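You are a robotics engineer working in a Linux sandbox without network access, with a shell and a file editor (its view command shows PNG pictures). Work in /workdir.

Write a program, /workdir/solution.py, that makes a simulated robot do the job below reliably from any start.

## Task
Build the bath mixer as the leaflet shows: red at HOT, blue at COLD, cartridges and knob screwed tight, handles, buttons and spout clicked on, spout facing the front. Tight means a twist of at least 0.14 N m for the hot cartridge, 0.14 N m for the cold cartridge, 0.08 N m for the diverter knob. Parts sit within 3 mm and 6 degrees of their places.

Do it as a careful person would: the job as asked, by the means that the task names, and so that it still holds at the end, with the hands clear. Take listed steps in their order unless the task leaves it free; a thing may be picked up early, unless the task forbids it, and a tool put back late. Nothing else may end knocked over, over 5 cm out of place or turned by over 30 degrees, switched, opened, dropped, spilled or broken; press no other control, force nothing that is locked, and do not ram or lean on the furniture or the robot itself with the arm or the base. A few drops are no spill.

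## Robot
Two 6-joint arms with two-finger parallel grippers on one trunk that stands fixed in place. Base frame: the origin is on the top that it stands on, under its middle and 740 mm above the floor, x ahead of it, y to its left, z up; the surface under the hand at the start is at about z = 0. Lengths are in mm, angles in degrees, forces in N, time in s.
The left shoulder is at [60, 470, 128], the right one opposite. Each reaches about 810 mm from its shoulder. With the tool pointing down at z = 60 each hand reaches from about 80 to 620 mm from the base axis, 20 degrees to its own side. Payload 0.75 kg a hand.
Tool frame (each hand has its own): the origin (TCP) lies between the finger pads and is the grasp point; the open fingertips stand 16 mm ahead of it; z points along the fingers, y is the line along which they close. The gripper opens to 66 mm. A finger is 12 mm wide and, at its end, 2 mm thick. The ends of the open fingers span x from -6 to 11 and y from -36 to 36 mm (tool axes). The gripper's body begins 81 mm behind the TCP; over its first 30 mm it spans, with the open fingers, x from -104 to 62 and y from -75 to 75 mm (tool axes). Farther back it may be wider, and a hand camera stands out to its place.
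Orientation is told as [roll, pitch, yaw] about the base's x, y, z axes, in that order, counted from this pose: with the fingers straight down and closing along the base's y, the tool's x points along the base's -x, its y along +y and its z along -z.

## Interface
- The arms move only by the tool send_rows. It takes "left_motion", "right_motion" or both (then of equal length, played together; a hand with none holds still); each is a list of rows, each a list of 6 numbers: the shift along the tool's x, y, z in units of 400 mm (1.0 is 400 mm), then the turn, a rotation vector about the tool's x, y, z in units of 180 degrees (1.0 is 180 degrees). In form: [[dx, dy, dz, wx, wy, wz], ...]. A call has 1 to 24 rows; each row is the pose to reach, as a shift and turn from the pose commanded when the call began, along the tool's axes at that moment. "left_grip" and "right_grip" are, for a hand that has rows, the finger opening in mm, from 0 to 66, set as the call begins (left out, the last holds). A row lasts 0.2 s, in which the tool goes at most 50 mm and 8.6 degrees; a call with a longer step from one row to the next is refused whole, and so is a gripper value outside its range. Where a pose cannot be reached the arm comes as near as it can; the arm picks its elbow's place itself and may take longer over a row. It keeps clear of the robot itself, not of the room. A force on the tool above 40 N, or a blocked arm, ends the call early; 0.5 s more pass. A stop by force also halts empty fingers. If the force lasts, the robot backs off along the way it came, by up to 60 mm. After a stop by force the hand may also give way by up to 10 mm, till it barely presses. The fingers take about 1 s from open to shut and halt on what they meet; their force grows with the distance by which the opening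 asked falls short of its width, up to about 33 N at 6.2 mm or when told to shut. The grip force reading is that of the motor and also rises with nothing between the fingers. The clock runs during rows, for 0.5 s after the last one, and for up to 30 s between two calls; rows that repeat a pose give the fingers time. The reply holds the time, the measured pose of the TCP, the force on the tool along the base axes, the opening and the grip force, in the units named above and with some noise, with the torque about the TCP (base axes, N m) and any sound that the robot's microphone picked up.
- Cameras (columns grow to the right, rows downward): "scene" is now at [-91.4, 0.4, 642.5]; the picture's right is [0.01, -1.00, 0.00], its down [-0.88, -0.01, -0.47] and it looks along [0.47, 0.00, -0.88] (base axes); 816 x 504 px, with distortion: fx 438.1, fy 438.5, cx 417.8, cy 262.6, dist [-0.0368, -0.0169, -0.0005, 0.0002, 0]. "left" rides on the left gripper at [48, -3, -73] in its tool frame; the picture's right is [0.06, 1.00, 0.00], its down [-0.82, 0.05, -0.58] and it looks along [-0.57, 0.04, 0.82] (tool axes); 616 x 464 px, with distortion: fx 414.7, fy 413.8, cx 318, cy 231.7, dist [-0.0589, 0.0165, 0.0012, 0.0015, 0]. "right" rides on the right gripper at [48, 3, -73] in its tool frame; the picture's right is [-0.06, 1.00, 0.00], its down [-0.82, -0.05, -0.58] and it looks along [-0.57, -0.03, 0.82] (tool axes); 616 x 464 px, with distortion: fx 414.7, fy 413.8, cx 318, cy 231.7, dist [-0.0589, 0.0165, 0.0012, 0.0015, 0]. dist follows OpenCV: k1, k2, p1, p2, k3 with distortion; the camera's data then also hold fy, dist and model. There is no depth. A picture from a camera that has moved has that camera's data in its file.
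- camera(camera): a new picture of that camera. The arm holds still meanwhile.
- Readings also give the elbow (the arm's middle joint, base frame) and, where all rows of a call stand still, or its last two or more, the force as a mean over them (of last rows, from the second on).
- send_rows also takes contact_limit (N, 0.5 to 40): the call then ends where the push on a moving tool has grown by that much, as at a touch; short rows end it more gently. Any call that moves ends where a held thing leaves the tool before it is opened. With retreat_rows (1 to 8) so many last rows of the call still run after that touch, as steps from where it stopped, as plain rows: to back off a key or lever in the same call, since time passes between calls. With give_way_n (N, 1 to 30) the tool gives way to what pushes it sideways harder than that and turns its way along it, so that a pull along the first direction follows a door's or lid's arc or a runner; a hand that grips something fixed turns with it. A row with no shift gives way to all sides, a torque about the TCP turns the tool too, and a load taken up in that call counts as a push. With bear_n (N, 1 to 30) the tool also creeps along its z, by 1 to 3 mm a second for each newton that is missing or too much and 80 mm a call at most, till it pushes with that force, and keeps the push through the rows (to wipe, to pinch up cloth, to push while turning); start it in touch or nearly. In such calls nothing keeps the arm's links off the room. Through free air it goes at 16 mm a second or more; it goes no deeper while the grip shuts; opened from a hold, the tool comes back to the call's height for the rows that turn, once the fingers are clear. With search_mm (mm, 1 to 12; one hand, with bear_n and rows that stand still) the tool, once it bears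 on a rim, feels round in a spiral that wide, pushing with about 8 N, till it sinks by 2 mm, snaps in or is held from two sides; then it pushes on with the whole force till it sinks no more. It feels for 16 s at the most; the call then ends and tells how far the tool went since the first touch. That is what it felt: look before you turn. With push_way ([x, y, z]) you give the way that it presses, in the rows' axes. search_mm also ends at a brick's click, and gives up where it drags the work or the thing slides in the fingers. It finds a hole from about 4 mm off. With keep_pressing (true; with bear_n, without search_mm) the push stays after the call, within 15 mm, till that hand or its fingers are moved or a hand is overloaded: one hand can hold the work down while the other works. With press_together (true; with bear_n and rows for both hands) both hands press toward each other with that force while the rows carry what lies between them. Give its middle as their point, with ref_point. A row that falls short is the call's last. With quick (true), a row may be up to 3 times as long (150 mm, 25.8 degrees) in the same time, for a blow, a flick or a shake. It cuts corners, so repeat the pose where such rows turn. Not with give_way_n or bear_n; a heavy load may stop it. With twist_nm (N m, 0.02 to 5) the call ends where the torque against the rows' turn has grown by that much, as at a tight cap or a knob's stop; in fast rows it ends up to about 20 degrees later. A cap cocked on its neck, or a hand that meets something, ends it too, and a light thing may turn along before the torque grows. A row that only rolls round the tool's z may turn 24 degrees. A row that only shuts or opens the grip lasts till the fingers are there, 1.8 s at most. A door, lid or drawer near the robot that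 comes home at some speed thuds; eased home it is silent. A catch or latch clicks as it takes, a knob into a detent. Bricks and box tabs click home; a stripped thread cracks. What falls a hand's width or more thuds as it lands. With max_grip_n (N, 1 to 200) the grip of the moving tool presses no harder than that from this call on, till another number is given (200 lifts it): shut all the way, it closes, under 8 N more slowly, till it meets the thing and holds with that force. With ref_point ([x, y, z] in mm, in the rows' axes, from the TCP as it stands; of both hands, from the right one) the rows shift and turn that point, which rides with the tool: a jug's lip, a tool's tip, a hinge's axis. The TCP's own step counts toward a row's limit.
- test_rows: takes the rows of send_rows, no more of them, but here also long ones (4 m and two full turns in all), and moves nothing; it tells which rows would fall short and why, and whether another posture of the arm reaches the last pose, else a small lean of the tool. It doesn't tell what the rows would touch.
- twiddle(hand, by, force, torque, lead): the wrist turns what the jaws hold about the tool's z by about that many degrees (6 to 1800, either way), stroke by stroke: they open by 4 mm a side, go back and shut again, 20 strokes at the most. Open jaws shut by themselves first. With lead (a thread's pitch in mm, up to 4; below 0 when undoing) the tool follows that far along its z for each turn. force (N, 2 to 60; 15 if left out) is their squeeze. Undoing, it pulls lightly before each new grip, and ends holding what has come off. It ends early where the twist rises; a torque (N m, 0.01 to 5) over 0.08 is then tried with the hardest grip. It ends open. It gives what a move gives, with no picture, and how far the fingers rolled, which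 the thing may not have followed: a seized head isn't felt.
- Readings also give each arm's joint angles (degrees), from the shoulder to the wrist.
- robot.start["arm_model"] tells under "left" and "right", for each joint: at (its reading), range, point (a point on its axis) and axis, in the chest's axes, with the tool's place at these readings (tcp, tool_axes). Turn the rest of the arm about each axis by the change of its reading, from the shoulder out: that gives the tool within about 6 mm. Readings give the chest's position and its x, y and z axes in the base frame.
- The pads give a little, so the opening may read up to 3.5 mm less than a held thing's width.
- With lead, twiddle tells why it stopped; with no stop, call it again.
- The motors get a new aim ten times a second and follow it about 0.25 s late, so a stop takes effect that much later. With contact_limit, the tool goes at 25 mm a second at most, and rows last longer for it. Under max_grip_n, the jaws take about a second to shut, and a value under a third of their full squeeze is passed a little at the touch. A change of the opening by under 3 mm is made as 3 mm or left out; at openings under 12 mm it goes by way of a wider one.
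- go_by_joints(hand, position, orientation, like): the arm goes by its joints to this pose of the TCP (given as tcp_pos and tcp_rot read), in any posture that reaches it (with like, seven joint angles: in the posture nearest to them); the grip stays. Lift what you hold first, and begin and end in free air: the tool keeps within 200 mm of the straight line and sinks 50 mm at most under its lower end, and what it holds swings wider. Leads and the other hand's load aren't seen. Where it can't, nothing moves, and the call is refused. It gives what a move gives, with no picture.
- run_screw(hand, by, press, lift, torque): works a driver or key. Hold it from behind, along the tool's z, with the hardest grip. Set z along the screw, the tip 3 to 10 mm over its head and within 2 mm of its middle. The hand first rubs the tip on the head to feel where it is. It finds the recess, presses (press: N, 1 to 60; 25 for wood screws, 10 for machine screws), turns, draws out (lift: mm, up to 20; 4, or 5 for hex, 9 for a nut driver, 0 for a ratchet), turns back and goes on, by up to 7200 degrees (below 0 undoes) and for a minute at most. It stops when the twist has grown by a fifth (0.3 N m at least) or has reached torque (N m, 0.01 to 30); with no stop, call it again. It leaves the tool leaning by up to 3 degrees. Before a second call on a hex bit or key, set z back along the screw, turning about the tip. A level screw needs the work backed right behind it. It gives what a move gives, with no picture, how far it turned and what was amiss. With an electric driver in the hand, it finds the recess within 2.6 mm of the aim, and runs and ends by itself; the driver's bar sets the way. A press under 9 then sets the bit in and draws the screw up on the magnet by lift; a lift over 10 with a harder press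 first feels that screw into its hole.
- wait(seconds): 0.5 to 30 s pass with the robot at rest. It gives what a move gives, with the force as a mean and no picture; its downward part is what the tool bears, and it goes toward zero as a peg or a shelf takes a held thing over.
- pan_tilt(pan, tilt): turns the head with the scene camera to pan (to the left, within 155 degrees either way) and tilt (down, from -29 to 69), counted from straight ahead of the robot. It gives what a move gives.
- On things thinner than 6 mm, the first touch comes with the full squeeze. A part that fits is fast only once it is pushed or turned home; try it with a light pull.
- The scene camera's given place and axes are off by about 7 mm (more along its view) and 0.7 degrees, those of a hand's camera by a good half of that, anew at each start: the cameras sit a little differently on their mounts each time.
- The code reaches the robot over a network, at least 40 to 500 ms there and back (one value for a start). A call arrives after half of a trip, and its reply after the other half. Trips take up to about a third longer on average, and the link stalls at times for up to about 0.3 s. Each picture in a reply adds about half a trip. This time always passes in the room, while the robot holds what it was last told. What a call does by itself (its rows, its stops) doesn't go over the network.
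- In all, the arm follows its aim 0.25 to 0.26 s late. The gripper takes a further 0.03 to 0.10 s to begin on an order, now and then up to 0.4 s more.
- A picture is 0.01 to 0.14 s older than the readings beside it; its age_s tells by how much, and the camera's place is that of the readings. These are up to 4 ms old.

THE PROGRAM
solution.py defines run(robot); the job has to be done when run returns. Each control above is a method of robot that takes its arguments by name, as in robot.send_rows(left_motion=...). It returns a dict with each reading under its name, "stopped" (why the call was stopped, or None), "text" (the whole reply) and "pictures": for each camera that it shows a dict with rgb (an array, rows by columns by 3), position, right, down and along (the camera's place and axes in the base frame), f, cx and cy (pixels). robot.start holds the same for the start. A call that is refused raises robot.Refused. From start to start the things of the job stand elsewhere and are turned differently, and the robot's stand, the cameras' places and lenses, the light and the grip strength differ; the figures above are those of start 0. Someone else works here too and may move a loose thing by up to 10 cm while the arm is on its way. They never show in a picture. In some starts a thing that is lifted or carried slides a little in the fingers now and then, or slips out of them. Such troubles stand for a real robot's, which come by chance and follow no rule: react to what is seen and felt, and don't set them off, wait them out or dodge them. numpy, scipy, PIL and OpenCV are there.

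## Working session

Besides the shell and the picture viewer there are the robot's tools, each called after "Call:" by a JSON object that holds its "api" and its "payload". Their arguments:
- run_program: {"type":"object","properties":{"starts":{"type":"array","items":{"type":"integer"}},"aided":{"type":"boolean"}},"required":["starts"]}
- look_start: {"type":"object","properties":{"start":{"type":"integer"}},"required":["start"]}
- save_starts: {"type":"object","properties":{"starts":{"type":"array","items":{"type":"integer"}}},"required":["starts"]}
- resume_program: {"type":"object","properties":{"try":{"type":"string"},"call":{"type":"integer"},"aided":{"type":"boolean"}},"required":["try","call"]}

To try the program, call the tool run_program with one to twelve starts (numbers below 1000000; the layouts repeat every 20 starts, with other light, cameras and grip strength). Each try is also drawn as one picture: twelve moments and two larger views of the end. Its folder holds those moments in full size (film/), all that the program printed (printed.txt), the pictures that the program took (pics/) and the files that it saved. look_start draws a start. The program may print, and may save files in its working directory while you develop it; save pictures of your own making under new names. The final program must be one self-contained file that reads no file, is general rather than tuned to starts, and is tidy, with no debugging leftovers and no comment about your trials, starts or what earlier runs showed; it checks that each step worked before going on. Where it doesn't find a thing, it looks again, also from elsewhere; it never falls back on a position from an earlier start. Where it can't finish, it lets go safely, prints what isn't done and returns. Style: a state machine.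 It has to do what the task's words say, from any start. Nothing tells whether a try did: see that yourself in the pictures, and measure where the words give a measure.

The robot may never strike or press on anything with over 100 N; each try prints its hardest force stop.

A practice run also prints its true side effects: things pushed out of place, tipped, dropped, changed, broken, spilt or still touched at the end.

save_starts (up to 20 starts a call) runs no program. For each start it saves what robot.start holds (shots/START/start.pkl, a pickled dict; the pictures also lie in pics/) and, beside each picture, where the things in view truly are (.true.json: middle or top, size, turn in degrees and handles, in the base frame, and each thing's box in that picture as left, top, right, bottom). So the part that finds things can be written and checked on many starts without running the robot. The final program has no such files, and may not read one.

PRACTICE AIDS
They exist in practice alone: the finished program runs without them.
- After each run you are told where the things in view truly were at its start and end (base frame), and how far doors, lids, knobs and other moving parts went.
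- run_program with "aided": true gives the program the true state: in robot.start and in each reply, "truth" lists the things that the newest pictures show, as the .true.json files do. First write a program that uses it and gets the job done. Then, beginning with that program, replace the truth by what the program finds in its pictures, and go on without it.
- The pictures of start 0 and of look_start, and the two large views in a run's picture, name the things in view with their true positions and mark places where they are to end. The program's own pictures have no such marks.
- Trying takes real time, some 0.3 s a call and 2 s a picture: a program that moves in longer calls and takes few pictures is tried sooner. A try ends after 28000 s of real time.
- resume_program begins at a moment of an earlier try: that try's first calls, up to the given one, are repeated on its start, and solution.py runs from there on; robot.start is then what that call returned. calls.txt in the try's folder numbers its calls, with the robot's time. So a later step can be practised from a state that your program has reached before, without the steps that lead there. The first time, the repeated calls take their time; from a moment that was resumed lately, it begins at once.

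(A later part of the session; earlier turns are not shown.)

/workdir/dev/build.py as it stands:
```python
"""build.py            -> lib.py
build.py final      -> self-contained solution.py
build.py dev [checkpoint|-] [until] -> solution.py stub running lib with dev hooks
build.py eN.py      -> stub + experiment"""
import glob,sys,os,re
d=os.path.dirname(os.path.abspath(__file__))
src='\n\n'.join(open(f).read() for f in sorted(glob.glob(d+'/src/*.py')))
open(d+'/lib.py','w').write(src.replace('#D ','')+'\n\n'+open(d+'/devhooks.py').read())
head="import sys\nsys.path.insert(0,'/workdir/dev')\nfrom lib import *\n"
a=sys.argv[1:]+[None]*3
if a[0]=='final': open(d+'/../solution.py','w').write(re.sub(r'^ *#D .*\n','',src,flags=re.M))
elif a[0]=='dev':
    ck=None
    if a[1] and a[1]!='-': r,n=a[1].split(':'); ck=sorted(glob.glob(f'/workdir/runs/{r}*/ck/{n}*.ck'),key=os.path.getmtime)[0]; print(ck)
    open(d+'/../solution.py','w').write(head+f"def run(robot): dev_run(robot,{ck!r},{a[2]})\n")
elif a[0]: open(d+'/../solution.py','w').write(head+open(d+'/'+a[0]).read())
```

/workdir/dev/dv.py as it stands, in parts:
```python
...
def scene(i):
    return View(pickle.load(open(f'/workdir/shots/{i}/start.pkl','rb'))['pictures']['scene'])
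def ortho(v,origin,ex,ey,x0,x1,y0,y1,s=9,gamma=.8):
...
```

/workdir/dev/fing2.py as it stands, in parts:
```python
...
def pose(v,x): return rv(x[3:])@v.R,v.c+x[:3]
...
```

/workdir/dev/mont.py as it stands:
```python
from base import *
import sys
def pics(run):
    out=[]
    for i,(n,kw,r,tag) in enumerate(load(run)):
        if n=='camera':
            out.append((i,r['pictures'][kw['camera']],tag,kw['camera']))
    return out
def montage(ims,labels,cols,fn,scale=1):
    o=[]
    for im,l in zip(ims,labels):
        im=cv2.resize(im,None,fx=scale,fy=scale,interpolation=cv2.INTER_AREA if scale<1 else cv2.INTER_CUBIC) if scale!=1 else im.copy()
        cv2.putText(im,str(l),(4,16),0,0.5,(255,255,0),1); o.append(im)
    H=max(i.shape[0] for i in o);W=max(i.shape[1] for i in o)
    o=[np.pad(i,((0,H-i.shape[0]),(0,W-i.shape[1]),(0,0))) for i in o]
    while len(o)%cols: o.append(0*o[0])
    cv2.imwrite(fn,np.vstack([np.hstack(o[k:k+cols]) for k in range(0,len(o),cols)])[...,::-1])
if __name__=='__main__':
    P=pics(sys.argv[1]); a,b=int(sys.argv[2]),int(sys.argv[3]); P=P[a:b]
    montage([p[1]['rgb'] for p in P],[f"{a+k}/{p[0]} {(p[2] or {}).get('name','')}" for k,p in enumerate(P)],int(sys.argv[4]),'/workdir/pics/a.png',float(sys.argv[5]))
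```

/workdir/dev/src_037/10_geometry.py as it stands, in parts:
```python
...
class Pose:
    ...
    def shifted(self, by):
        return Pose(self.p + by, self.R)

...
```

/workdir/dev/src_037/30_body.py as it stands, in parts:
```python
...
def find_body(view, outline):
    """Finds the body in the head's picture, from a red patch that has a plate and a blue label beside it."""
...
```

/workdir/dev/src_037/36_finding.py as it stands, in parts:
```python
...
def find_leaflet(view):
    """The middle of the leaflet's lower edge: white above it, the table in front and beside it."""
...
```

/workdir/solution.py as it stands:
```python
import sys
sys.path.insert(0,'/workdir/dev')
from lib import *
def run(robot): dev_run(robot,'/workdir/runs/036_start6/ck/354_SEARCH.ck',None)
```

```bash
cd /workdir/dev; sed -n 1,330p src/70_job.py
```

```text
# ---------------------------------------------------------------- the job

class State(Enum):
    SURVEY = auto()         # find the body and the leaflet with the head camera
    CALIBRATE = auto()      # learn each arm's errors from pictures of the body
    SEARCH = auto()         # find the loose things with the head camera
    SCOUT = auto()          # look for a missing part with the hand cameras
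    CHOOSE = auto()         # take the next step of the leaflet, a part and a plan for it
    APPROACH = auto()       # go over the part and find it with the hand camera
    GRASP = auto()
    CARRY = auto()
    SET_DOWN = auto()       # stand it on the table for the other arm or another grip
    NEST = auto()           # stand the spout in its block
    INSERT = auto()
    SCREW = auto()
    TIGHTEN = auto()
    PRESS = auto()          # press it home in the grip
    PUSH = auto()           # press it home with the fingertips
    RELEASE = auto()
    CHECK = auto()          # see that the part is home
    FINISH = auto()
    END = auto()


class Trouble(Exception):
    """Something did not work; the state tells where to go on."""

    def __init__(self, what, state):
        super().__init__(what)
        self.state = state


HEAD_VIEWS = ((0, 58), (25, 55), (-25, 55), (0, 45), (55, 62), (-55, 62), (0, 69))
MOST_TROUBLES = 20          # in one step
RUN_GRIP = 15               # N; in a quick stroke the jaws slip on a part before its thread can come to harm
TIGHT_GRIP = 24             # N
MOST_PUSH = 32              # N
PROBES = np.array([[0, 0, 0], [2.5, 0, 0], [-2.5, 0, 0], [0, 2.2, 0], [0, -2.2, 0], [4.5, 0, 0], [-4.5, 0, 0]])


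class Job:
    def __init__(self, robot):
        self.robot = robot
        self.arms = [Arm(robot, "left"), Arm(robot, "right")]
        self.table = Table([arm.chain.shoulder for arm in self.arms])
        self.planner = Planner(self.table, self.arms)
        self.steps = LEAFLET
        self.plan = None
        self.held = None            # the pose of the thing in the hand, in the tool's frame
        self.fast = False           # this step's part is screwed tight or has clicked
        self.placed = False         # it has been let go on the body and is not checked yet
        self.seat = 0.0             # the height at which the part that is being screwed in should get tight
        self.frictions = []         # the twists of its free strokes
        self.parked = set()
        self.troubles = 0
        self.misses = 0             # how often this step's part has not gone in

    def run(self, state=State.SURVEY):
        while state is not State.END:
            #D state = dev_state(self, state)
            try:
                state = getattr(self, state.name.lower())()
            except (Trouble, self.robot.Refused) as trouble:
                print(f"{self.step.name if self.step else 'end'}: {trouble}")
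                self.troubles += 1
                state = getattr(trouble, "state", State.SEARCH)
                if self.troubles > MOST_TROUBLES:
                    state = State.FINISH if self.troubles < MOST_TROUBLES + 4 else State.END
        undone = [step.name for step in self.steps if step not in self.table.mounted]
        print("Not done: " + ", ".join(undone) if undone else "The mixer is built.")

    @property
    def step(self):
        return next((step for step in self.steps if step not in self.table.mounted), None)

    @property
    def arm(self):
        return self.plan.arm

    @property
    def thing(self):
        return self.plan.thing

    def candidates(self):
        """The loose parts that may do for this step, the likeliest first."""
        step = self.step
        side = self.table.body.R[:, 1] * np.sign(step.at[1])
        things = [thing for thing in self.table.all_of(step.shape) if thing.colour != -step.colour or not step.colour]
        return sorted(things, key=lambda thing: (-abs(thing.colour), -thing.moves, -thing.redness * step.colour,
                                                 -thing.pose.p @ side))

    # ---- getting about

    def travel(self, arm, goal):
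        """Takes an arm to a pose, after the other one has made way."""
        for other in self.arms:
            if other is not arm:
                self.park(other)
        self.parked.discard(arm)
        self.go(arm, goal)

    def go(self, arm, goal):
        carrying = self.held is not None and arm is self.arm
        load = self.held(self.thing.shape.hull) if carrying else None
        solids = self.table.solids() + [solid for other in self.arms if other is not arm for solid in other.solids()]
        legs = route(arm, goal, solids, load)
        if legs is None:
            arm.move(aloft(arm, arm.tool, min(arm.tool.p[2] + 40, 260)))
            raise Trouble("no free way for the arm", State.SEARCH)
        for leg in legs:
            if not arm.follow(leg, 32 if carrying else 44):
                stop = arm.reply["stopped"]
                #D dev_reply(arm)
                self.feel_held()
                raise Trouble(f"the arm was {stop}", State.SEARCH)

    def park(self, arm):
        if arm not in self.parked:
            side = np.sign(arm.chain.shoulder[1])
            self.go(arm, Pose(arm.chain.shoulder + [110, 190 * side, 110], rotation(60 * side * Z) @ DOWN))
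            self.parked.add(arm)

    # ---- looking

    def head_views(self):
        """Pictures of the head camera from one direction after another, set right by the body in them."""
        for arm in self.arms:
            self.park(arm)
        for pan, tilt in HEAD_VIEWS:
            self.robot.pan_tilt(pan=pan, tilt=tilt)
            view = View(self.robot.camera(camera="scene")["pictures"]["scene"])
            view.screens = [solid for arm in self.arms for solid in arm.solids()]
            fit = find_body(view, self.table.assembly_outline)
            #D dev('head', fit.pose.p, fit.pose.yaw, fit.support, fit.count)
            if fit.support > 0.4:
                moved = norm((fit.pose.p - self.table.body.p)[:2]) > 14
                if moved or abs(wrap(fit.pose.yaw - self.table.body.yaw)) > 3:
                    self.table.body = Pose.upright(fit.pose.p * [1, 1, 0], fit.pose.yaw)
                view.pose = view.pose.shifted(self.table.body.p - fit.pose.p)
                yield view

    def sight_body(self, view):
        """The body as a hand's picture shows it, level, and true at the place of this step."""
        body, outline = self.table.body, self.table.assembly_outline
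        at = np.array([*self.step.at, self.step.entry])
        for doubt in (1, 3):
            fit = fit_body(view, outline, body, doubt, view.screens)
            fit = refine(view, outline, fit.pose, 3 * doubt, 0.3 * doubt, view.screens, (2,), body)
            #D dev('body', fit.pose(at) - body(at), wrap(fit.pose.yaw - body.yaw), fit.support, fit.count)
            if fit.support > 0.38 and fit.count > 40:
                seen = Pose.upright(fit.pose(at), fit.pose.yaw) @ Pose(-at)
                self.table.body = Pose(seen.p * [1, 1, 0], seen.R)
                return seen
        self.arm.move(self.arm.tool.shifted(self.clearance() * Z), 10)
        raise Trouble("the body is not where it was", State.SEARCH)

    def clearance(self):
        """How far the hand has to go up for its part to be clear of the place of this step."""
        return 0 if self.held is None else max(self.plan.step.over + HOVER - (self.arm.tool @ self.held).p[2], 0)

    def sight_held(self, margin=0.1):
        """Measures how the thing lies in the hand. Gives the picture."""
        arm, shape = self.arm, self.thing.shape
        self.feel_held()
        view = arm.look()
        pose, view.pose = view.pose, arm.camera(arm.errors)
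        screens = [solid.at(arm.tool.inv()) for solid in self.table.assembly()[1:] + [
            block.solids[0] for block in self.table.all_of(*NESTS)] if solid.distance(view.eye[None])[0] > 0]
        kept = judged(view, shape, refine(view, shape.outline, self.held, 0.3, 0.3, screens, (2,)))
        searches = (((-3, 0, 3), (-5, 0, 5), 6), ((-8, -4, 0, 4, 8), range(-24, 25, 8), 10))
        for slides, pitches, reach in (((0,), (0,), 4),) if shape is SPOUT else searches:
            guesses = [self.held.turned(rotation(pitch * Y), PAD_MIDDLE * Z).shifted(slide * Z)
                       for slide in slides for pitch in pitches]
            slack = ((2, 1, 2), (0.5, 1, 1)) if shape is SPOUT else ((3, 1, 4), (1, 3, 3))
            seen = fit_thing(view, shape, guesses, reach, screens, *slack, level=False, keep=6)
            #D dev('held', seen.pose.p - self.held.p, rotation_vector(seen.pose.R @ self.held.R.T), seen.support, kept.support, seen.score, seen.redness, arm.gap)
            if seen.evidence > max(0.4, kept.evidence + margin):
                self.held, kept = seen.pose, seen
            if kept.support > 0.55:
                break
            margin = 0.15
        self.thing.note_colour(kept.redness)
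        view.pose, view.screens = pose, shape.at(arm.tool @ self.held)
        return view

    def sight_target(self):
        """Looks at the held part and at its place. Gives the tool's pose that sets it there."""
        plan = self.plan
        yaw = plan.target.yaw - self.table.body.yaw
        body = self.sight_body(self.sight_held())
        plan.target = body @ Pose.upright([*plan.step.at, plan.step.rest], yaw)
        return plan.target @ self.held.inv()

    def inspect(self):
        """Looks at the part on the body, if need be from three sides. Gives the body, the part's home and the part."""
        arm, step, thing = self.arm, self.step, self.thing
        for turn in (0, 65, -65):
            over = backed_off(arm, thing, (thing.pose @ self.plan.grip).turned(rotation(turn * Z), thing.pose.p))
            if norm(over.p - arm.tool.p) > 20 or norm(rotation_vector(over.R @ arm.tool.R.T)) > 15:
                if turn and not arm.reaches(over):
                    continue
                self.travel(arm, over)
            view = arm.look()
            view.screens = thing.solids
            body = self.sight_body(view)
            home = Pose.upright(body([*step.at, step.home]), thing.pose.yaw)
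            seen = sight_on_body(view, step, home, self.table.assembly())
            if seen:
                break
        return body, home, seen

    # ---- handling

    def feel_held(self):
        """Raises a trouble if the thing has left the hand."""
        if self.held is None:
            return
        if self.arm.reply["stopped"]:
            self.arm.pause()
        if self.arm.gap < self.thing.shape.width - 7:
            over_place = self.plan.step is self.step and norm((self.arm.tool.p - self.plan.target.p)[:2]) < 20
            self.held, self.table.carried, self.table.spilt = None, [], True
            raise Trouble("the part slipped out of the hand", State.RELEASE if over_place else State.SEARCH)

    def take(self, thing, grip):
        """Goes down on a thing that the hand stands over, and grips it."""
        arm, tool = self.arm, thing.pose @ grip
        arm.settle(backed_off(arm, thing, tool), 2, 6, 2)
        arm.move(tool @ Pose(-4 * Z), 12)
        arm.settle(tool)
        #D dev('at grasp', (tool.inv() @ arm.tool).p)
        miss = norm(arm.tool.p - tool.p)
        if miss < 5:
            arm.shut()
        elif self.troubles > 1:
            arm.barred.append(arm.joints(tool))
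        #D dev('grip', arm.gap, arm.reply[arm.side + '_gripper_force'])
        if miss >= 5 or not -6 < arm.gap - thing.shape.width < 5:
            gap = arm.gap
            self.let_go(thing.pose)
            if gap < 3:
                self.forget(thing)
                self.table.spilt = True
            raise Trouble(f"no grip: the hand was {miss:.0f} mm off, the jaws {gap:.0f} mm apart", State.CHOOSE)
        self.held = arm.tool.inv() @ thing.pose
        self.held.p[1] = grip.inv().p[1]
        self.table.drop(thing)
        self.table.carried = [thing]

    def let_go(self, pose):
        """Leaves the thing at that pose and draws the hand back."""
        arm, thing = self.arm, self.thing
        arm.relax()
        arm.open(thing.shape.width + 14)
        thing.pose, self.held, self.table.carried = pose, None, []
        if thing not in self.table.loose:
            self.table.loose.append(thing)
        arm.move(backed_off(arm, thing, arm.tool), 12)

    def lower(self, tool, touch, most=9.0):
        """Lines the tool up over a pose and lowers it there; at the height touch the part may meet something."""
        self.arm.line_up(tool, touch)
        self.arm.lower(tool, touch, most)
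        self.feel_held()

    def press_down(self):
        """Pushes ever harder, till the part clicks or the push is as hard as it may be."""
        arm, axis = self.arm, self.arm.tool
        for push in range(8, 50, 4):
            if self.clicked() or arm.push > (MOST_PUSH if self.step.clicks else 12) or not arm.bear(axis, 1.5, push):
                break
            #D dev('press', push, arm.tool.p - (self.plan.target @ self.plan.grip).p, arm.reply[arm.side + '_wrist_force'], arm.gap, arm.sounds)
        self.fast = self.clicked()

    def clicked(self):
        return self.step.clicks and self.arm.sounds.rfind("snap") > self.arm.sounds.rfind("pop")

    def turn(self, angle, **options):
        """Rolls the hand and lets the target sink along the thread. Tells whether nothing stopped it."""
        arm, target, before = self.arm, self.plan.target, self.arm.q[5]
        free = arm.roll(angle, **options)
        sunk = (arm.q[5] - before) / 360 * self.step.pitch
        self.plan.target = target.shifted(-min(sunk, max(target.p[2] - self.seat, 0)) * Z)
        self.feel_held()
        return free

    def regrip(self, force):
        """Opens, rolls back to other flats of the part that is being screwed in, and grips again."""
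        arm, period, tool = self.arm, self.step.shape.period, self.plan.target @ self.plan.grip
        roll = arm.q[5] - period * ((arm.q[5] + 165) // period)
        arm.open(self.step.shape.width + 13)
        arm.roll(roll - arm.q[5])
        axis = tool(PAD_MIDDLE * Z)
        tool = arm.actual(np.r_[arm.joints(tool)[:5], roll])
        arm.settle(tool.shifted(axis - tool(PAD_MIDDLE * Z)), 1.2, 2.0, 4)
        arm.shut(force)

    # ---- the states

    def survey(self):
        for view in self.head_views():
            leaflet = find_leaflet(view)
            self.table.leaflet = leaflet_solids(leaflet) if leaflet else []
            return State.CALIBRATE
        raise Trouble("the mixer body is not in sight", State.SURVEY)

    def calibrate(self):
        body = self.table.body
        for arm in self.arms:
            arm.sightings = []
            out = (body.p - arm.chain.shoulder) * [1, 1, 0]
            radius = min(norm(out) - 70, 460)
            for back, height, turn, doubt in ((0, 200, 0, 5), (120, 170, 15, 2)):
                place = arm.chain.shoulder * [1, 1, 0] + unit(out) * (radius - back) + height * Z
                self.travel(arm, Pose(place, rotation((heading(out) + turn) * Z) @ DOWN))
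                fit = fit_body(arm.look(), self.table.assembly_outline, body, doubt)
                #D dev('calibrate', fit.pose.p - body.p, fit.support, fit.count)
                if fit.support < 0.45:
                    raise Trouble("the hand camera does not find the body", State.SURVEY)
                arm.calibrate(fit, body)
        return State.SEARCH

    def search(self):
        if not all(arm.sightings for arm in self.arms):
            return State.SURVEY
        for count, view in enumerate(self.head_views()):
            self.table.confirm(view)
            self.table.survey(view)
            #D dev_table(self)
            enough = self.held is not None or self.placed or self.candidates()
```

```bash
cd /workdir/dev; sed -n 331,610p src/70_job.py
```

```text
            if enough and (count >= 2 or not any(self.table.missing(shape) for shape in STOCK)):
                break
        self.feel_held()
        return State.CHOOSE if self.held is not None or self.placed or self.candidates() else State.SCOUT

    def scout(self):
        self.table.refuted = []
        for arm in self.arms:
            out = heading(self.table.body.p - arm.chain.shoulder)
            inward = -np.sign(arm.chain.shoulder[1])
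            arm.open(OPEN)
            for turn, radius in ((0, 440), (22, 330), (-22, 440), (-48, 340), (0, 220)):
                bearing = rotation((out + turn * inward) * Z)
                self.travel(arm, Pose(arm.chain.shoulder * [1, 1, 0] + bearing @ [radius, 0, 210], bearing @ DOWN))
                self.table.survey(arm.look(), [self.step.shape])
                #D dev_table(self)
                if self.candidates():
                    return State.CHOOSE
        self.table.spilt = True
        self.troubles += 3
        raise Trouble("the part is not in sight", State.SEARCH)

    def choose(self):
        step = self.step
        if step is None:
            return State.FINISH
        if self.placed:
            return State.CHECK
        if self.held is not None:
            self.plan_for_held()
            return State.CARRY
        if not self.candidates():
            return State.SEARCH
        self.plan_for(self.candidates()[0])
        return State.APPROACH

    def plan_for(self, thing):
        while plan := self.planner.mounting(self.step, thing):
            tool = thing.pose @ plan.grip
            if plan.arm.clears_body(tool) and plan.arm.clears_body(backed_off(plan.arm, thing, tool)):
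                self.plan = plan
                #D dev_plan(self)
                return
        self.forget(thing)
        raise Trouble("no hand can take the part", State.SEARCH)

    def plan_for_held(self):
        arm, thing, step, grip = self.arm, self.thing, self.step, self.held.inv()
        wanted = thing.colour != -step.colour or not step.colour
        plan = self.planner.fitting(arm, thing, grip, step) if wanted and not thing.fallen else None
        if plan is None and not thing.fallen:
            plan = self.planner.relay(arm, thing, grip, 0, self.planner.finishes(step, thing, False))
        for tilt in stages(thing):
            plan = plan or self.planner.relay(arm, thing, grip, tilt)
        if plan is None:
            raise Trouble("no place for the part in the hand", State.SEARCH)
        self.plan = plan
        #D dev_plan(self)

    def forget(self, thing):
        self.table.drop(thing)
        self.table.refuted.append(thing)

    def approach(self):
        arm, thing = self.arm, self.thing
        self.travel(arm, overlook(arm, thing, self.plan.grip))
        arm.open(opening(thing.shape))
        view = arm.look()
        if not self.table.update(view, thing, 22):
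            self.table.drop(thing)
            self.table.survey(view, [thing.shape])
            self.table.refuted.append(thing)
            #D dev_table(self)
            raise Trouble("the part is not as it was seen",
                          State.SEARCH if self.table.missing(thing.shape) else State.CHOOSE)
        if thing not in self.candidates()[:1]:
            return State.CHOOSE
        self.plan_for(thing)
        return State.GRASP if self.arm is arm else State.APPROACH

    def grasp(self):
        arm, thing, grip = self.arm, self.thing, self.plan.grip
        self.travel(arm, backed_off(arm, thing, thing.pose @ grip))
        if not self.table.update(arm.look(), thing, 6):
            raise Trouble("the part is not under the hand", State.APPROACH)
        if thing not in self.candidates():
            return State.CHOOSE
        lift = self.planner.lift(thing)
        self.take(thing, grip)
        arm.move(arm.tool.shifted(lift * Z), 12)
        self.sight_held(-0.05)
        return State.CARRY

    def carry(self):
        slid = self.plan.grip @ self.held
        if (norm(slid.p) > 3.5 or norm(rotation_vector(slid.R)) > 5
                or self.plan.step is self.step and self.thing.colour == -self.step.colour != 0):
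            self.plan_for_held()
        arm, plan = self.arm, self.plan
        step = plan.step
        height = step.over - step.rest + HOVER if step else self.planner.lift(Thing(self.thing.shape, plan.target)) + 7
        self.travel(arm, aloft(arm, plan.target.shifted(height * Z) @ self.held.inv(), 0))
        return State.NEST if step is NESTING else State.INSERT if step else State.SET_DOWN

    def set_down(self):
        target = self.plan.target
        self.sight_held()
        self.lower(target.shifted(-1.5 * Z) @ self.held.inv(), 1.5)
        self.troubles += self.thing.moves > 1
        self.thing.moves += 1
        foot = (self.arm.tool @ self.held).p * [1, 1, 0]
        self.let_go(Pose(foot + target.p * Z, target.R) if target.tilt > 20 else Pose.upright(foot, target.yaw))
        return State.CHOOSE if self.troubles <= MOST_TROUBLES else State.FINISH

    def nest(self):
        arm, block = self.arm, self.table.all_of(SPOUT_BLOCK)[0]
        depth, yaw = NESTING.entry - NESTING.rest, self.plan.target.yaw - block.pose.yaw
        # Past the hole, the camera sees it between the fingers.
        arm.move(aloft(arm, arm.tool.shifted(10 * Z + 26 * unit(arm.tool.R[:, 0] * [1, 1, 0])), 0), 12)
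        if not self.table.update(self.sight_held(), block, 15, 0.3):
            raise Trouble("the block is not where it was", State.SEARCH)
        target = block.pose @ Pose.upright([*NESTING.at, NESTING.rest], yaw)
        tool = target @ self.held.inv()
        above = tool.shifted((depth + HOVER) * Z)
        arm.settle(above, 1.5, 4, 2)
        self.lower(tool, depth)
        if arm.height(tool) > 8:
            arm.seek(tool)
        if arm.height(tool) > 8:
            arm.relax()
            arm.move(above, 10)
            raise Trouble("the spout does not go into its block", State.NEST)
        self.let_go(target.shifted((NESTING.home - NESTING.rest) * Z))
        return State.CHOOSE

    def insert(self):
        arm, step = self.arm, self.plan.step
        depth, self.fast, arm.sounds = step.entry - step.rest, False, ""
        # Feeling round would tip the long spout in the jaws, so it is set down lightly at one place after another.
        probing = step.shape is SPOUT
        for _ in range(3):
            tool = self.sight_target()
            above = tool.shifted((step.over + HOVER - step.rest) * Z)
            if norm((above.p - arm.tool.p)[:2]) < 4 and norm(rotation_vector(above.R @ arm.tool.R.T)) < 3:
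                break
            if not arm.reaches(above) or not arm.reaches(tool):
                raise Trouble("the place is out of reach in this grip", State.CHOOSE)
            arm.settle(above, 1.5, 4, 2)
        if probing:
            tool = tool.shifted(self.plan.target.R @ PROBES[self.misses % len(PROBES)])
        self.lower(tool, depth, 4.5 if probing else 9)
        for last in (probing, True):
            tool = self.sight_target()
            short = arm.height(tool)
            #D dev('inserted', arm.tool.p - tool.p, arm.sounds)
            if short < 2.6 or self.clicked() or last and short < depth - 8:
                break
            if last:
                self.misses += 1
                arm.relax()
                arm.move(arm.tool.shifted(self.clearance() * Z), 10)
                raise Trouble(f"the part stopped {short:.0f} mm short", State.INSERT)
            arm.seek(tool)
        self.seat = self.plan.target.p[2] - (step.rest - step.home)
        return State.SCREW if step.twist else State.PRESS if step.clicks else State.RELEASE

    def screw(self):
        """Runs the part down its thread in long strokes, to a little short of its seat."""
        arm, step = self.arm, self.step
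        self.frictions = []
        arm.bear(arm.tool, 1, 2)
        arm.shut(RUN_GRIP)
        while (left := (self.plan.target.p[2] - self.seat) / step.pitch * 360 - 30) > 5:
            free = self.turn(min(left, 140 - arm.aim[5]), twist_nm=0.12)
            #D dev('stroke', left, arm.twist, arm.tool.p - (self.plan.target @ self.plan.grip).p, arm.gap, arm.reply['stopped'] and 'stopped')
            if not free:
                break
            self.frictions.append(arm.twist)
            if arm.aim[5] > 139:
                self.regrip(RUN_GRIP)
        return State.TIGHTEN

    def tighten(self):
        """Turns on in small steps till the twist, less the wrist's own friction, has twice been what is wanted."""
        arm, step = self.arm, self.step
        wanted = step.twist + float(np.clip(np.median(self.frictions or [0.05]), 0.02, 0.08))
        self.regrip(TIGHT_GRIP)
        gap, twists = arm.gap, [0.0]
        while len(twists) < 160 and not self.fast:
            if arm.aim[5] > 160 or abs(arm.gap - gap) > 1.5:
                self.regrip(TIGHT_GRIP)
                gap = arm.gap
            self.turn(5 if twists[-1] < 0.6 * wanted else 2.5 if twists[-1] < wanted else 1)
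            twists.append(arm.twist)
            #D dev('tighten', arm.q[5], arm.twist, wanted, arm.gap, arm.sounds)
            self.fast = twists[-1] > wanted and twists[-2] > wanted - 0.03
        return State.RELEASE

    def press(self):
        self.press_down()
        return State.RELEASE

    def push(self):
        arm, thing = self.arm, self.thing
        gap, height = thing.shape.crown
        arm.open(gap)
        self.lower(thing.pose.shifted((height - thing.shape.tips) * Z) @ self.plan.grip, 0)
        self.press_down()
        return State.RELEASE

    def release(self):
        self.let_go(self.plan.target)
        self.placed = True
        return State.CHECK

    def check(self):
        arm, step, thing, shape = self.arm, self.step, self.thing, self.step.shape
        body, home, seen = self.inspect()
        self.placed = False
        if step.clicks:
            self.fast = self.fast and self.clicked()
        if seen is None and self.fast:
            seen = Thing(shape, home)
        #D dev('check', seen and seen.pose.p - home.p, seen and wrap(seen.pose.yaw - body.yaw, shape.period or 1), seen and seen.support, seen and seen.score, seen and seen.redness, self.fast)
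        if seen is None:
            self.table.drop(thing)
            self.table.spilt = True
            raise Trouble("the part is not on the body", State.SEARCH)
        thing.pose = self.plan.target = seen.pose
        thing.moves += 1
        aside, high = norm((seen.pose.p - home.p)[:2]), seen.pose.p[2] - home.p[2]
        askew = abs(wrap(seen.pose.yaw - body.yaw, shape.period)) if step.clicks and shape.period else 0
        if aside > 2.6 or askew > 5 or high > max(step.entry - step.home - 2, 3):
            raise Trouble(f"the part is {aside:.0f} mm aside, {high:.0f} mm high, {askew:.0f} degrees askew",
                          State.CHOOSE)
        if step.twist and (high > 3 or not self.fast):
            self.take(thing, self.plan.grip)
            self.fast, self.seat = False, home.p[2] + 2
            raise Trouble("the part is not screwed home", State.SCREW)
        if not self.fast and (step.clicks or high > 2.6):
            raise Trouble("the part is not pressed home", State.PUSH if shape.crown else State.CHOOSE)
        self.table.drop(thing)
        self.table.mounted[step] = Thing(shape, Pose.upright([*step.at, step.home], seen.pose.yaw - body.yaw))
        self.troubles = self.misses = 0
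        print(f"{step.name}: mounted")
        return State.CHOOSE

    def finish(self):
        if self.held is not None:
            self.arm.move(self.arm.tool.shifted(self.planner.lift(self.thing) * Z), 10)
            self.plan = Plan(self.arm, self.thing, self.held.inv(), self.thing.pose, 0)     # back where it was
            return State.CARRY
        for arm in self.arms:
            self.park(arm)
        return State.END


def sight_on_body(view, step, home, screens):
    """The part of a step where it has been let go, at its home or above it; None if it is not there."""
    rises = np.arange(0, step.entry - step.home + 3, 3)
    if step.shape is SEAT:
        # A seat at home is too deep to be seen well, but it blackens the bore and leaves its far edge in sight.
        top = Pose.upright(home((PORT_TOP - step.home) * Z), heading(home.p - view.eye) - 72)
        if refine(view, lambda eye: circle(10.5, -1.5)[:16], top, 0.4, 0.1, reaches=(3, 2)).support > 0.6:
            return Thing(SEAT, home) if np.sum(1 - view.match("black", top(corners(12, 7, -2)))) < 1.5 else None
        rises = rises[rises > 14]
    reach, shift = (6, (4, 4, 1)) if step.shape in (COLLAR, SEAT) else (2, (0.7, 0.7, 4))
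    turns = wrap(np.arange(0, step.shape.period, 10), step.shape.period) if step.twist else [0]
    guesses = [home @ Pose.upright(rise * Z, turn) for rise in rises for turn in turns]
    seen = fit_thing(view, step.shape, guesses, reach, screens, shift, keep=5)
    return seen if seen.support > 0.4 else None


def run(robot):
    Job(robot).run()
```

```bash
cd /workdir/dev; cat ed.py; cat t38.py; cat devhooks.py | head -120
```

```text
def sub(p,*pairs):
    p='/workdir/dev/src/'+p+('' if p.endswith('.py') else '.py'); s=open(p).read()
    for a,b in pairs:
        assert s.count(a)>=1,a
        s=s.replace(a,b)
    open(p,'w').write(s)
"""false sightings in head views when a shape is wrongly thought missing"""
from hv import *
import multiprocessing as mp
def head_view(L,job,k,n0):
    i=k-n0
    while 'left_tcp_pos' not in L[i][2]: i-=1
    for a in job.arms: a.note(L[i][2])
    view=View(L[k-n0][2]['pictures']['scene']); view.screens=[s for a in job.arms for s in a.solids()]
    fit=find_body(view,job.table.assembly_outline)
    if fit.support<.4: return None
    view.pose=view.pose.shifted(job.table.body.p-fit.pose.p); return view
def one(arg):
    r,k=arg; run,L,n0=open_run(r); job=ck_at(run,k+1); v=head_view(L,job,k,n0); T=job.table
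    if v is None: return None
    T.spilt=True; T.refuted=[]; T.carried=[]; found=[]; keep=list(T.loose)
    for sh in (SEAT,CARTRIDGE,SHROUD,KNOB,HANDLE,BUTTON,COLLAR,SPOUT):
        T.missing=lambda s,sh=sh:(s is sh)*1; T.loose=list(keep); T.survey(v,[sh]); found+=T.loose[len(keep):]
    im=None
    for s in T.leaflet: im=draw(v,np.c_[s.skin(30),s.skin(30)],(255,0,255),im=im)
    for t in found: im=draw(v,outline_at(v,t.shape.outline,t.pose),(255,0,0),im=im)
    return r,k,v.rgb if im is None else im,' '.join('%s%d(%.0f,%.0f,T%.0f)'%(t.shape.name.split()[-1][:3],100*t.score,*t.pose.p[:2],t.pose.tilt) for t in found)
if __name__=='__main__':
    args=[]
    for p in sys.argv[1].split(','):
      for run in sorted(glob.glob('/workdir/runs/'+p+'*')):
        ks=[int(l.split()[0]) for l in open(run+'/dev.txt') if ' head ' in l]
        args+=[(os.path.basename(run),k) for k in (ks[-1:] if len(sys.argv)<3 else [int(x) for x in sys.argv[2].split(',')])]
    res=[r for r in mp.Pool(2).map(one,args,1) if r]
    for r in res: print(r[0],r[1],r[3])
    res=[r for r in res if r[3]][:6]
    if res: montage([r[2] for r in res],[r[0][-2:]+':%d'%r[1] for r in res],2,'/workdir/pics/a.png',.95)
import pickle as _pk, os as _os, json as _json, sys as _sys
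_DEV={'robot':None,'file':None}
def _fmt(v):
    if isinstance(v,(float,np.floating)): return '%.2f'%v if abs(v)<3 else '%.1f'%v
    if isinstance(v,(np.ndarray,list)): return '['+' '.join('%.1f'%x for x in np.ravel(v))+']'
    return str(v)
def dev(*a):
    r=_DEV['robot']
    if _DEV['file'] is None: _DEV['file']=open('dev.txt','w') if r is not None else _sys.stdout
    print(getattr(r,'n',0),*[_fmt(v) for v in a],file=_DEV['file'],flush=True)
def dev_reply(arm):
    r=arm.reply; dev('reply t',r['time_s'],r[arm.side+'_wrist_force'],arm.gap,' | '.join(l[:110] for l in r['text'].split('\n') if not l.startswith(('left_','right_','time_s','chest','head')) and 'allow a turn' not in l))
def dev_table(job):
    dev('table',job.table.body.p,' '.join('%s%d(%.0f,%.0f%s)'%(t.shape.name.split()[-1][:3],100*t.score,*t.pose.p[:2],',T%.0f'%t.pose.tilt if t.pose.tilt>10 else '') for t in job.table.loose),'MISSING',*[s.name for s in STOCK if job.table.missing(s)])
def dev_plan(job):
    plan=job.plan; dev('plan',plan.arm.side,plan.step and plan.step.name,plan.cost,plan.thing.pose.p,plan.target.p,plan.arm.joints(plan.thing.pose@plan.grip).round(),plan.arm.joints(plan.target@plan.grip).round(),'lean',angle_between(plan.grip.R[:,2],-Z),'tilt',plan.thing.pose.tilt,plan.target.tilt)
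class _P(_pk.Pickler):
    def persistent_id(s,o):
        if o is _DEV['robot']: return 'robot'
        if isinstance(o,Shape): return o.name
        if isinstance(o,Step): return 'step '+o.name
def dev_state(job,state):
    r=_DEV['robot']
    if r is None: return state
    dev('--',state.name,job.step.name if job.step else '','t',max(a.reply['time_s'] for a in job.arms))
    _os.makedirs('ck',exist_ok=True); _P(open('ck/%d_%s.ck'%(r.n,state.name),'wb')).dump((job.__dict__,state.name))
    return state
def dev_load(path,robot):
    steps=LEAFLET+[NESTING]
    class U(_pk.Unpickler):
        def persistent_load(s,k):
            if k=='robot': return robot
            if k.startswith('step '): return [t for t in steps if t.name==k[5:]][0]
            return [h for h in STOCK if h.name==k][0]
    d,state=U(open(path,'rb')).load(); job=Job.__new__(Job); job.__dict__.update(d); _upgrade(job); return job,State[state]
def dev_run(robot,resume=None,until=None):
    from base import Log
    robot=_DEV['robot']=Log(robot)
    if resume:
        job,state=dev_load(resume,robot); robot.n=int(_os.path.basename(resume).split('_')[0])
    else: job,state=Job(robot),State.SURVEY
    if until: job.steps=job.steps[until if isinstance(until,slice) else slice(until)]
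    import builtins
    globals()['print']=lambda *a,**k:(builtins.print(*a,**k),None if k else dev('PRINT',*a))
    job.run(state)

def _upgrade(job):
    d=job.__dict__; d.pop('step',None); d.pop('thing',None); d.setdefault('fast',False)
    t=job.table.__dict__
    if 'carried' not in t:
        t.update(carried=[],refuted=[],spilt=False)
        if job.plan: job.plan.step=job.step if job.plan.final else None
        if job.held is not None: job.table.loose.remove(job.thing); job.table.carried=[job.thing]
    if 'misses' not in d:
        d['misses']=0; d['placed']=False
    for a in job.arms: a.__dict__.setdefault('barred',[]); a.__dict__.setdefault('sounds',''); a.__dict__.setdefault('push',0)
    d.setdefault('seat',job.plan.target.p[2]-(job.plan.step.rest-job.plan.step.home) if job.plan and job.plan.step else 0.0); d.setdefault('frictions',[])
```

```bash
cd /workdir/dev; cat cl.sh; cat t17.py; ls /workdir/runs | tr '\n' ' ' | tail -c 1500; ls /workdir/runs/037_start6 /workdir/runs/037_start6/ck | head -30
```

```text
#!/bin/bash
# cl.sh run from to : condensed log
awk -v a=$2 -v b=$3 '$1>=a&&$1<=b' /workdir/runs/$1*/dev.txt | grep -v -- "-- \|lowered\|lined up\| head \| press \|stroke\|tighten\| body " | sed -E 's/ \[[-0-9. ]*\] \[[-0-9. ]*\] lean/ lean/; s/\.[0-9]( |\])/\1/g; s/valve //; s/the part //' | cut -c1-${4:-170}
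from dv import *
import sys
NAMES={'valve seat':SEAT,'valve shroud':SHROUD,'spout collar':COLLAR,'cartridge':CARTRIDGE,'cross handle':HANDLE,'index button':BUTTON,'bath spout':SPOUT,'diverter knob':KNOB,'cartridge block':CARTRIDGE_BLOCK,'spout block':SPOUT_BLOCK}
def kind(t): return NAMES.get(t['name'].replace('hot ','').replace('cold ',''))
def alltrue(i):
    seen={}
    for c in('scene','left','right'):
        for t in json.load(open(f'/workdir/shots/{i}/pics/000_{c}.true.json'))['things']: seen[(t['name'],tuple(t['centre']))]=t
    return list(seen.values())
def mid(t): return t.pose(t.shape.hull.min(0)/2+t.shape.hull.max(0)/2)
def table_of(v):
    b=find_body(v,body_outline).pose; v.pose=v.pose.shifted(-b.p*Z); T=Table([np.array([60,470,128]),np.array([60,-470,128])]); T.body=Pose.upright(b.p*[1,1,0],b.yaw)
    lf=find_leaflet(v); T.leaflet=leaflet_solids(lf) if lf else []; T.survey(v); return T
def report(i,v):
    t0=time.time(); T=table_of(v); TT=alltrue(i%20); off=T.body.p-[round((T.body.p[0]-20)/50)*50+20,round(T.body.p[1]/50)*50,0]; o=[]
    for t in sorted(T.loose,key=lambda t:list(STOCK).index(t.shape)):
        C=[(norm((mid(t)-off-c['centre'])[:2]),c['name']) for c in TT if kind(c) is t.shape]; d,n=min(C or [(99,'')])
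        bad='' if t.shape.marked is None or (t.redness>=max(x.redness for x in T.loose if x.shape is t.shape))==n.startswith('hot') else '?'
        o.append(f"{t.shape.name.split()[-1][:3]}{t.score*100:.0f}/{d:.0f}{'!' if d>15 else ''}{bad}")
    print(i,'L' if T.leaflet else '-',' '.join(o),'MISS',[s.name for s in STOCK if T.missing(s)],'%.0fs'%(time.time()-t0))
    return T
if __name__=='__main__':
  for i in map(int,sys.argv[1:]): report(i,scene(i))
002_start1 003_start3 004_start3 005_start3 006_start0 006_start6 007_start11 007_start12 007_start5 008_start11 008_start12 008_start5 009_start5 010_start5 011_start5 012_start5 013_start5 014_start13 015_start13 016_start13 017_start13 018_start13 019_start13 020_start13 021_start13 022_start13 023_start13 024_start21 024_start25 024_start28 025_start1 025_start5 025_start7 026_start1 026_start5 026_start7 027_start1 027_start5 027_start7 028_start40 028_start42 028_start43 028_start44 028_start45 028_start46 028_start47 028_start56 029_start2 029_start3 030_start2 031_start2 032_start41 032_start48 032_start49 032_start50 032_start51 032_start52 032_start53 032_start54 032_start55 032_start57 032_start58 032_start59 033_start2 034_start58 035_start60 035_start61 035_start62 035_start63 035_start64 035_start65 035_start66 035_start67 035_start68 035_start69 035_start70 035_start74 036_start0 036_start10 036_start2 036_start4 036_start6 036_start8 037_start6 /workdir/runs/037_start6:
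calls.txt
ck
dev.txt
film
film.png
log.pkl
pics
printed.txt
solution.py

/workdir/runs/037_start6/ck:
1004_RELEASE.ck
1007_CHECK.ck
1008_CHOOSE.ck
1008_SEARCH.ck
1025_SCOUT.ck
1047_CHOOSE.ck
1047_SEARCH.ck
1051_CHOOSE.ck
1051_SEARCH.ck
1065_SCOUT.ck
1069_CHOOSE.ck
1071_APPROACH.ck
1079_GRASP.ck
1091_CARRY.ck
1095_SET_DOWN.ck
1110_CHOOSE.ck
1112_APPROACH.ck
1119_GRASP.ck
```

```bash
cd /workdir/dev; cat hv.py; cat dv.py | head -60
```

```text
"""hv.py run call[,call..] [zoom] [crop]: hand pictures with the held/handled thing's outline as in the next checkpoint"""
from dv import *
import lib,glob,sys,os
lib._DEV['file']=open('/dev/null','w')
def ck_at(run,k,before=False):
    fs=sorted(glob.glob(run+'/ck/*.ck'),key=lambda f:(int(os.path.basename(f).split('_')[0]),os.path.getmtime(f)))
    n=lambda f:int(os.path.basename(f).split('_')[0])
    return dev_load([f for f in fs if n(f)<k][-1] if before else [f for f in fs if n(f)>=k][0],None)[0]
def open_run(r):
    run=glob.glob('/workdir/runs/'+r+'*')[0]; return run,load(run),int(open(run+'/dev.txt').readline().split()[0])
if __name__=='__main__':
    run,L,n0=open_run(sys.argv[1]); ks=[int(k) for k in sys.argv[2].split(',')]; z=float(sys.argv[3]) if len(sys.argv)>3 else 1
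    c=[int(int(v)*z) for v in sys.argv[4].split(',')] if len(sys.argv)>4 else [0,0,9999,9999]; ims=[]
    for k in ks:
        job=ck_at(run,k); a,v=hand_view(L,job,k,n0); pose=a.tool@job.held if job.held is not None else job.thing.pose
        v.rgb=((v.rgb/255.)**.75*255).astype(np.uint8)
        ims.append(draw(v,outline_at(v,job.thing.shape.outline,pose),z=z)[c[1]:c[3],c[0]:c[2]])
    montage(ims,ks,int(sys.argv[5]) if len(sys.argv)>5 else 2,'/workdir/pics/a.png',1)
from lib import *
import pickle, json, time
from base import load
from mont import montage
np.set_printoptions(suppress=True,linewidth=200,precision=2)
class Fake:
    def __init__(s,st): s.start=st
def replay(run):
    """yields (index, arm, view, tag, truth) with the arm's state at each hand picture"""
    L=load(run); st=L[0][2]; arms={h:Arm(Fake(st),h) for h in('left','right')}
    for i,(n,kw,r,tag) in enumerate(L):
        if 'left_tcp_pos' in r:
            for a in arms.values(): a.note(r)
        if n=='camera' and kw['camera']!='scene':
            a=arms[kw['camera']]; v=View(r['pictures'][a.side]); a.place_view(v)
            yield i,a,v,tag or {},r.get('truth')
def draw(v,curve,col=(0,255,0),z=1,im=None):
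    if im is None: im=cv2.resize(v.rgb,None,fx=z,fy=z,interpolation=cv2.INTER_CUBIC)
    uv=v.project(curve[:,:3]); uv=uv[v.shows(uv,0)]
    for p in (uv+.5)*z-.5: cv2.circle(im,(int(p[0]*16),int(p[1]*16)),12,col,-1,cv2.LINE_AA,4)
    return im
def truth_of(i):
    return json.load(open(f'/workdir/shots/{i}/pics/000_scene.true.json'))
def run_truth(run):
    out={}
    for n,kw,r,tag in load(run,False):
        for t in r.get('truth') or []:
            if not any(o['name']==t['name'] and norm(np.subtract(o['centre'],t['centre']))<15 for o in out.values()): out[len(out)]=t
    return list(out.values())
def true_body(run):
    p=find_body(View([r for n,kw,r,t in load(run) if 'scene' in (r.get('pictures') or {})][-1 if 0 else 0]['pictures']['scene'])).pose.p
    return Pose([round((p[0]-20)/50)*50+20,round(p[1]/50)*50,0])
def things(i):
    return json.load(open(f'/workdir/shots/{i}/pics/000_scene.true.json'))['things']
def scene(i):
    return View(pickle.load(open(f'/workdir/shots/{i}/start.pkl','rb'))['pictures']['scene'])
def ortho(v,origin,ex,ey,x0,x1,y0,y1,s=9,gamma=.8):
    xs=np.arange(x0*s,x1*s)/s; ys=np.arange(y1*s,y0*s,-1)/s
    P=origin+xs[None,:,None]*ex+ys[:,None,None]*ey
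    im=cv2.remap(((v.rgb/255.)**gamma*255).astype(np.uint8),v.project(P).astype(np.float32),None,cv2.INTER_CUBIC)
    step=5 if s>5 else 10
    for x in range(x0,x1):
        for y in range(y0,y1):
            if x%step==0 and y%step==0: cv2.drawMarker(im,(int((x-x0)*s),int((y1-y)*s)),(0,0,255) if x%(2*step) or y%(2*step) else (255,0,255),cv2.MARKER_CROSS,5)
            if x==x0 and y%(2*step)==0: cv2.putText(im,str(y),(0,int((y1-y)*s)+4),0,.4,(0,0,0))
            if y==y0 and x%(2*step)==0: cv2.putText(im,str(x),(int((x-x0)*s)-6,im.shape[0]-2),0,.4,(0,0,0))
    return im
def hand_view(L,job,k,n0=0):
    """the hand picture at call k with the arm's state then"""
    j=k-n0
    while L[j][0]!='camera': j-=1
    a=[x for x in job.arms if x.side==L[j][1]['camera']][0]; i=j
    while 'left_tcp_pos' not in L[i][2]: i-=1
    a.note(L[i][2]); v=View(L[j][2]['pictures'][a.side]); a.place_view(v); return a,v
```

```bash
cd /workdir/dev; export OMP_NUM_THREADS=1; python3 build.py; cat > t39.py <<'E'
from t17 import *
ims=[]
for i in map(int,sys.argv[1:]):
    v=scene(i); b=find_body(v,body_outline).pose; v.pose=v.pose.shifted(-b.p*Z)
    lf=find_leaflet(v); 
    if lf is None: print(i,'none'); continue
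    print(i,lf.p,round(lf.yaw))
    ims.append(ortho(v,lf.p,-lf.R[:,1],lf.R[:,0],-260,260,-50,70,2))
im=np.vstack(ims); cv2.imwrite('/workdir/pics/a.png',im[...,::-1])
E
python3 t39.py 6 0 2 9
```

```text
6 [444.  12.   0.] 3
0 [ 528. -196.    0.] 9
2 none
9 none
```

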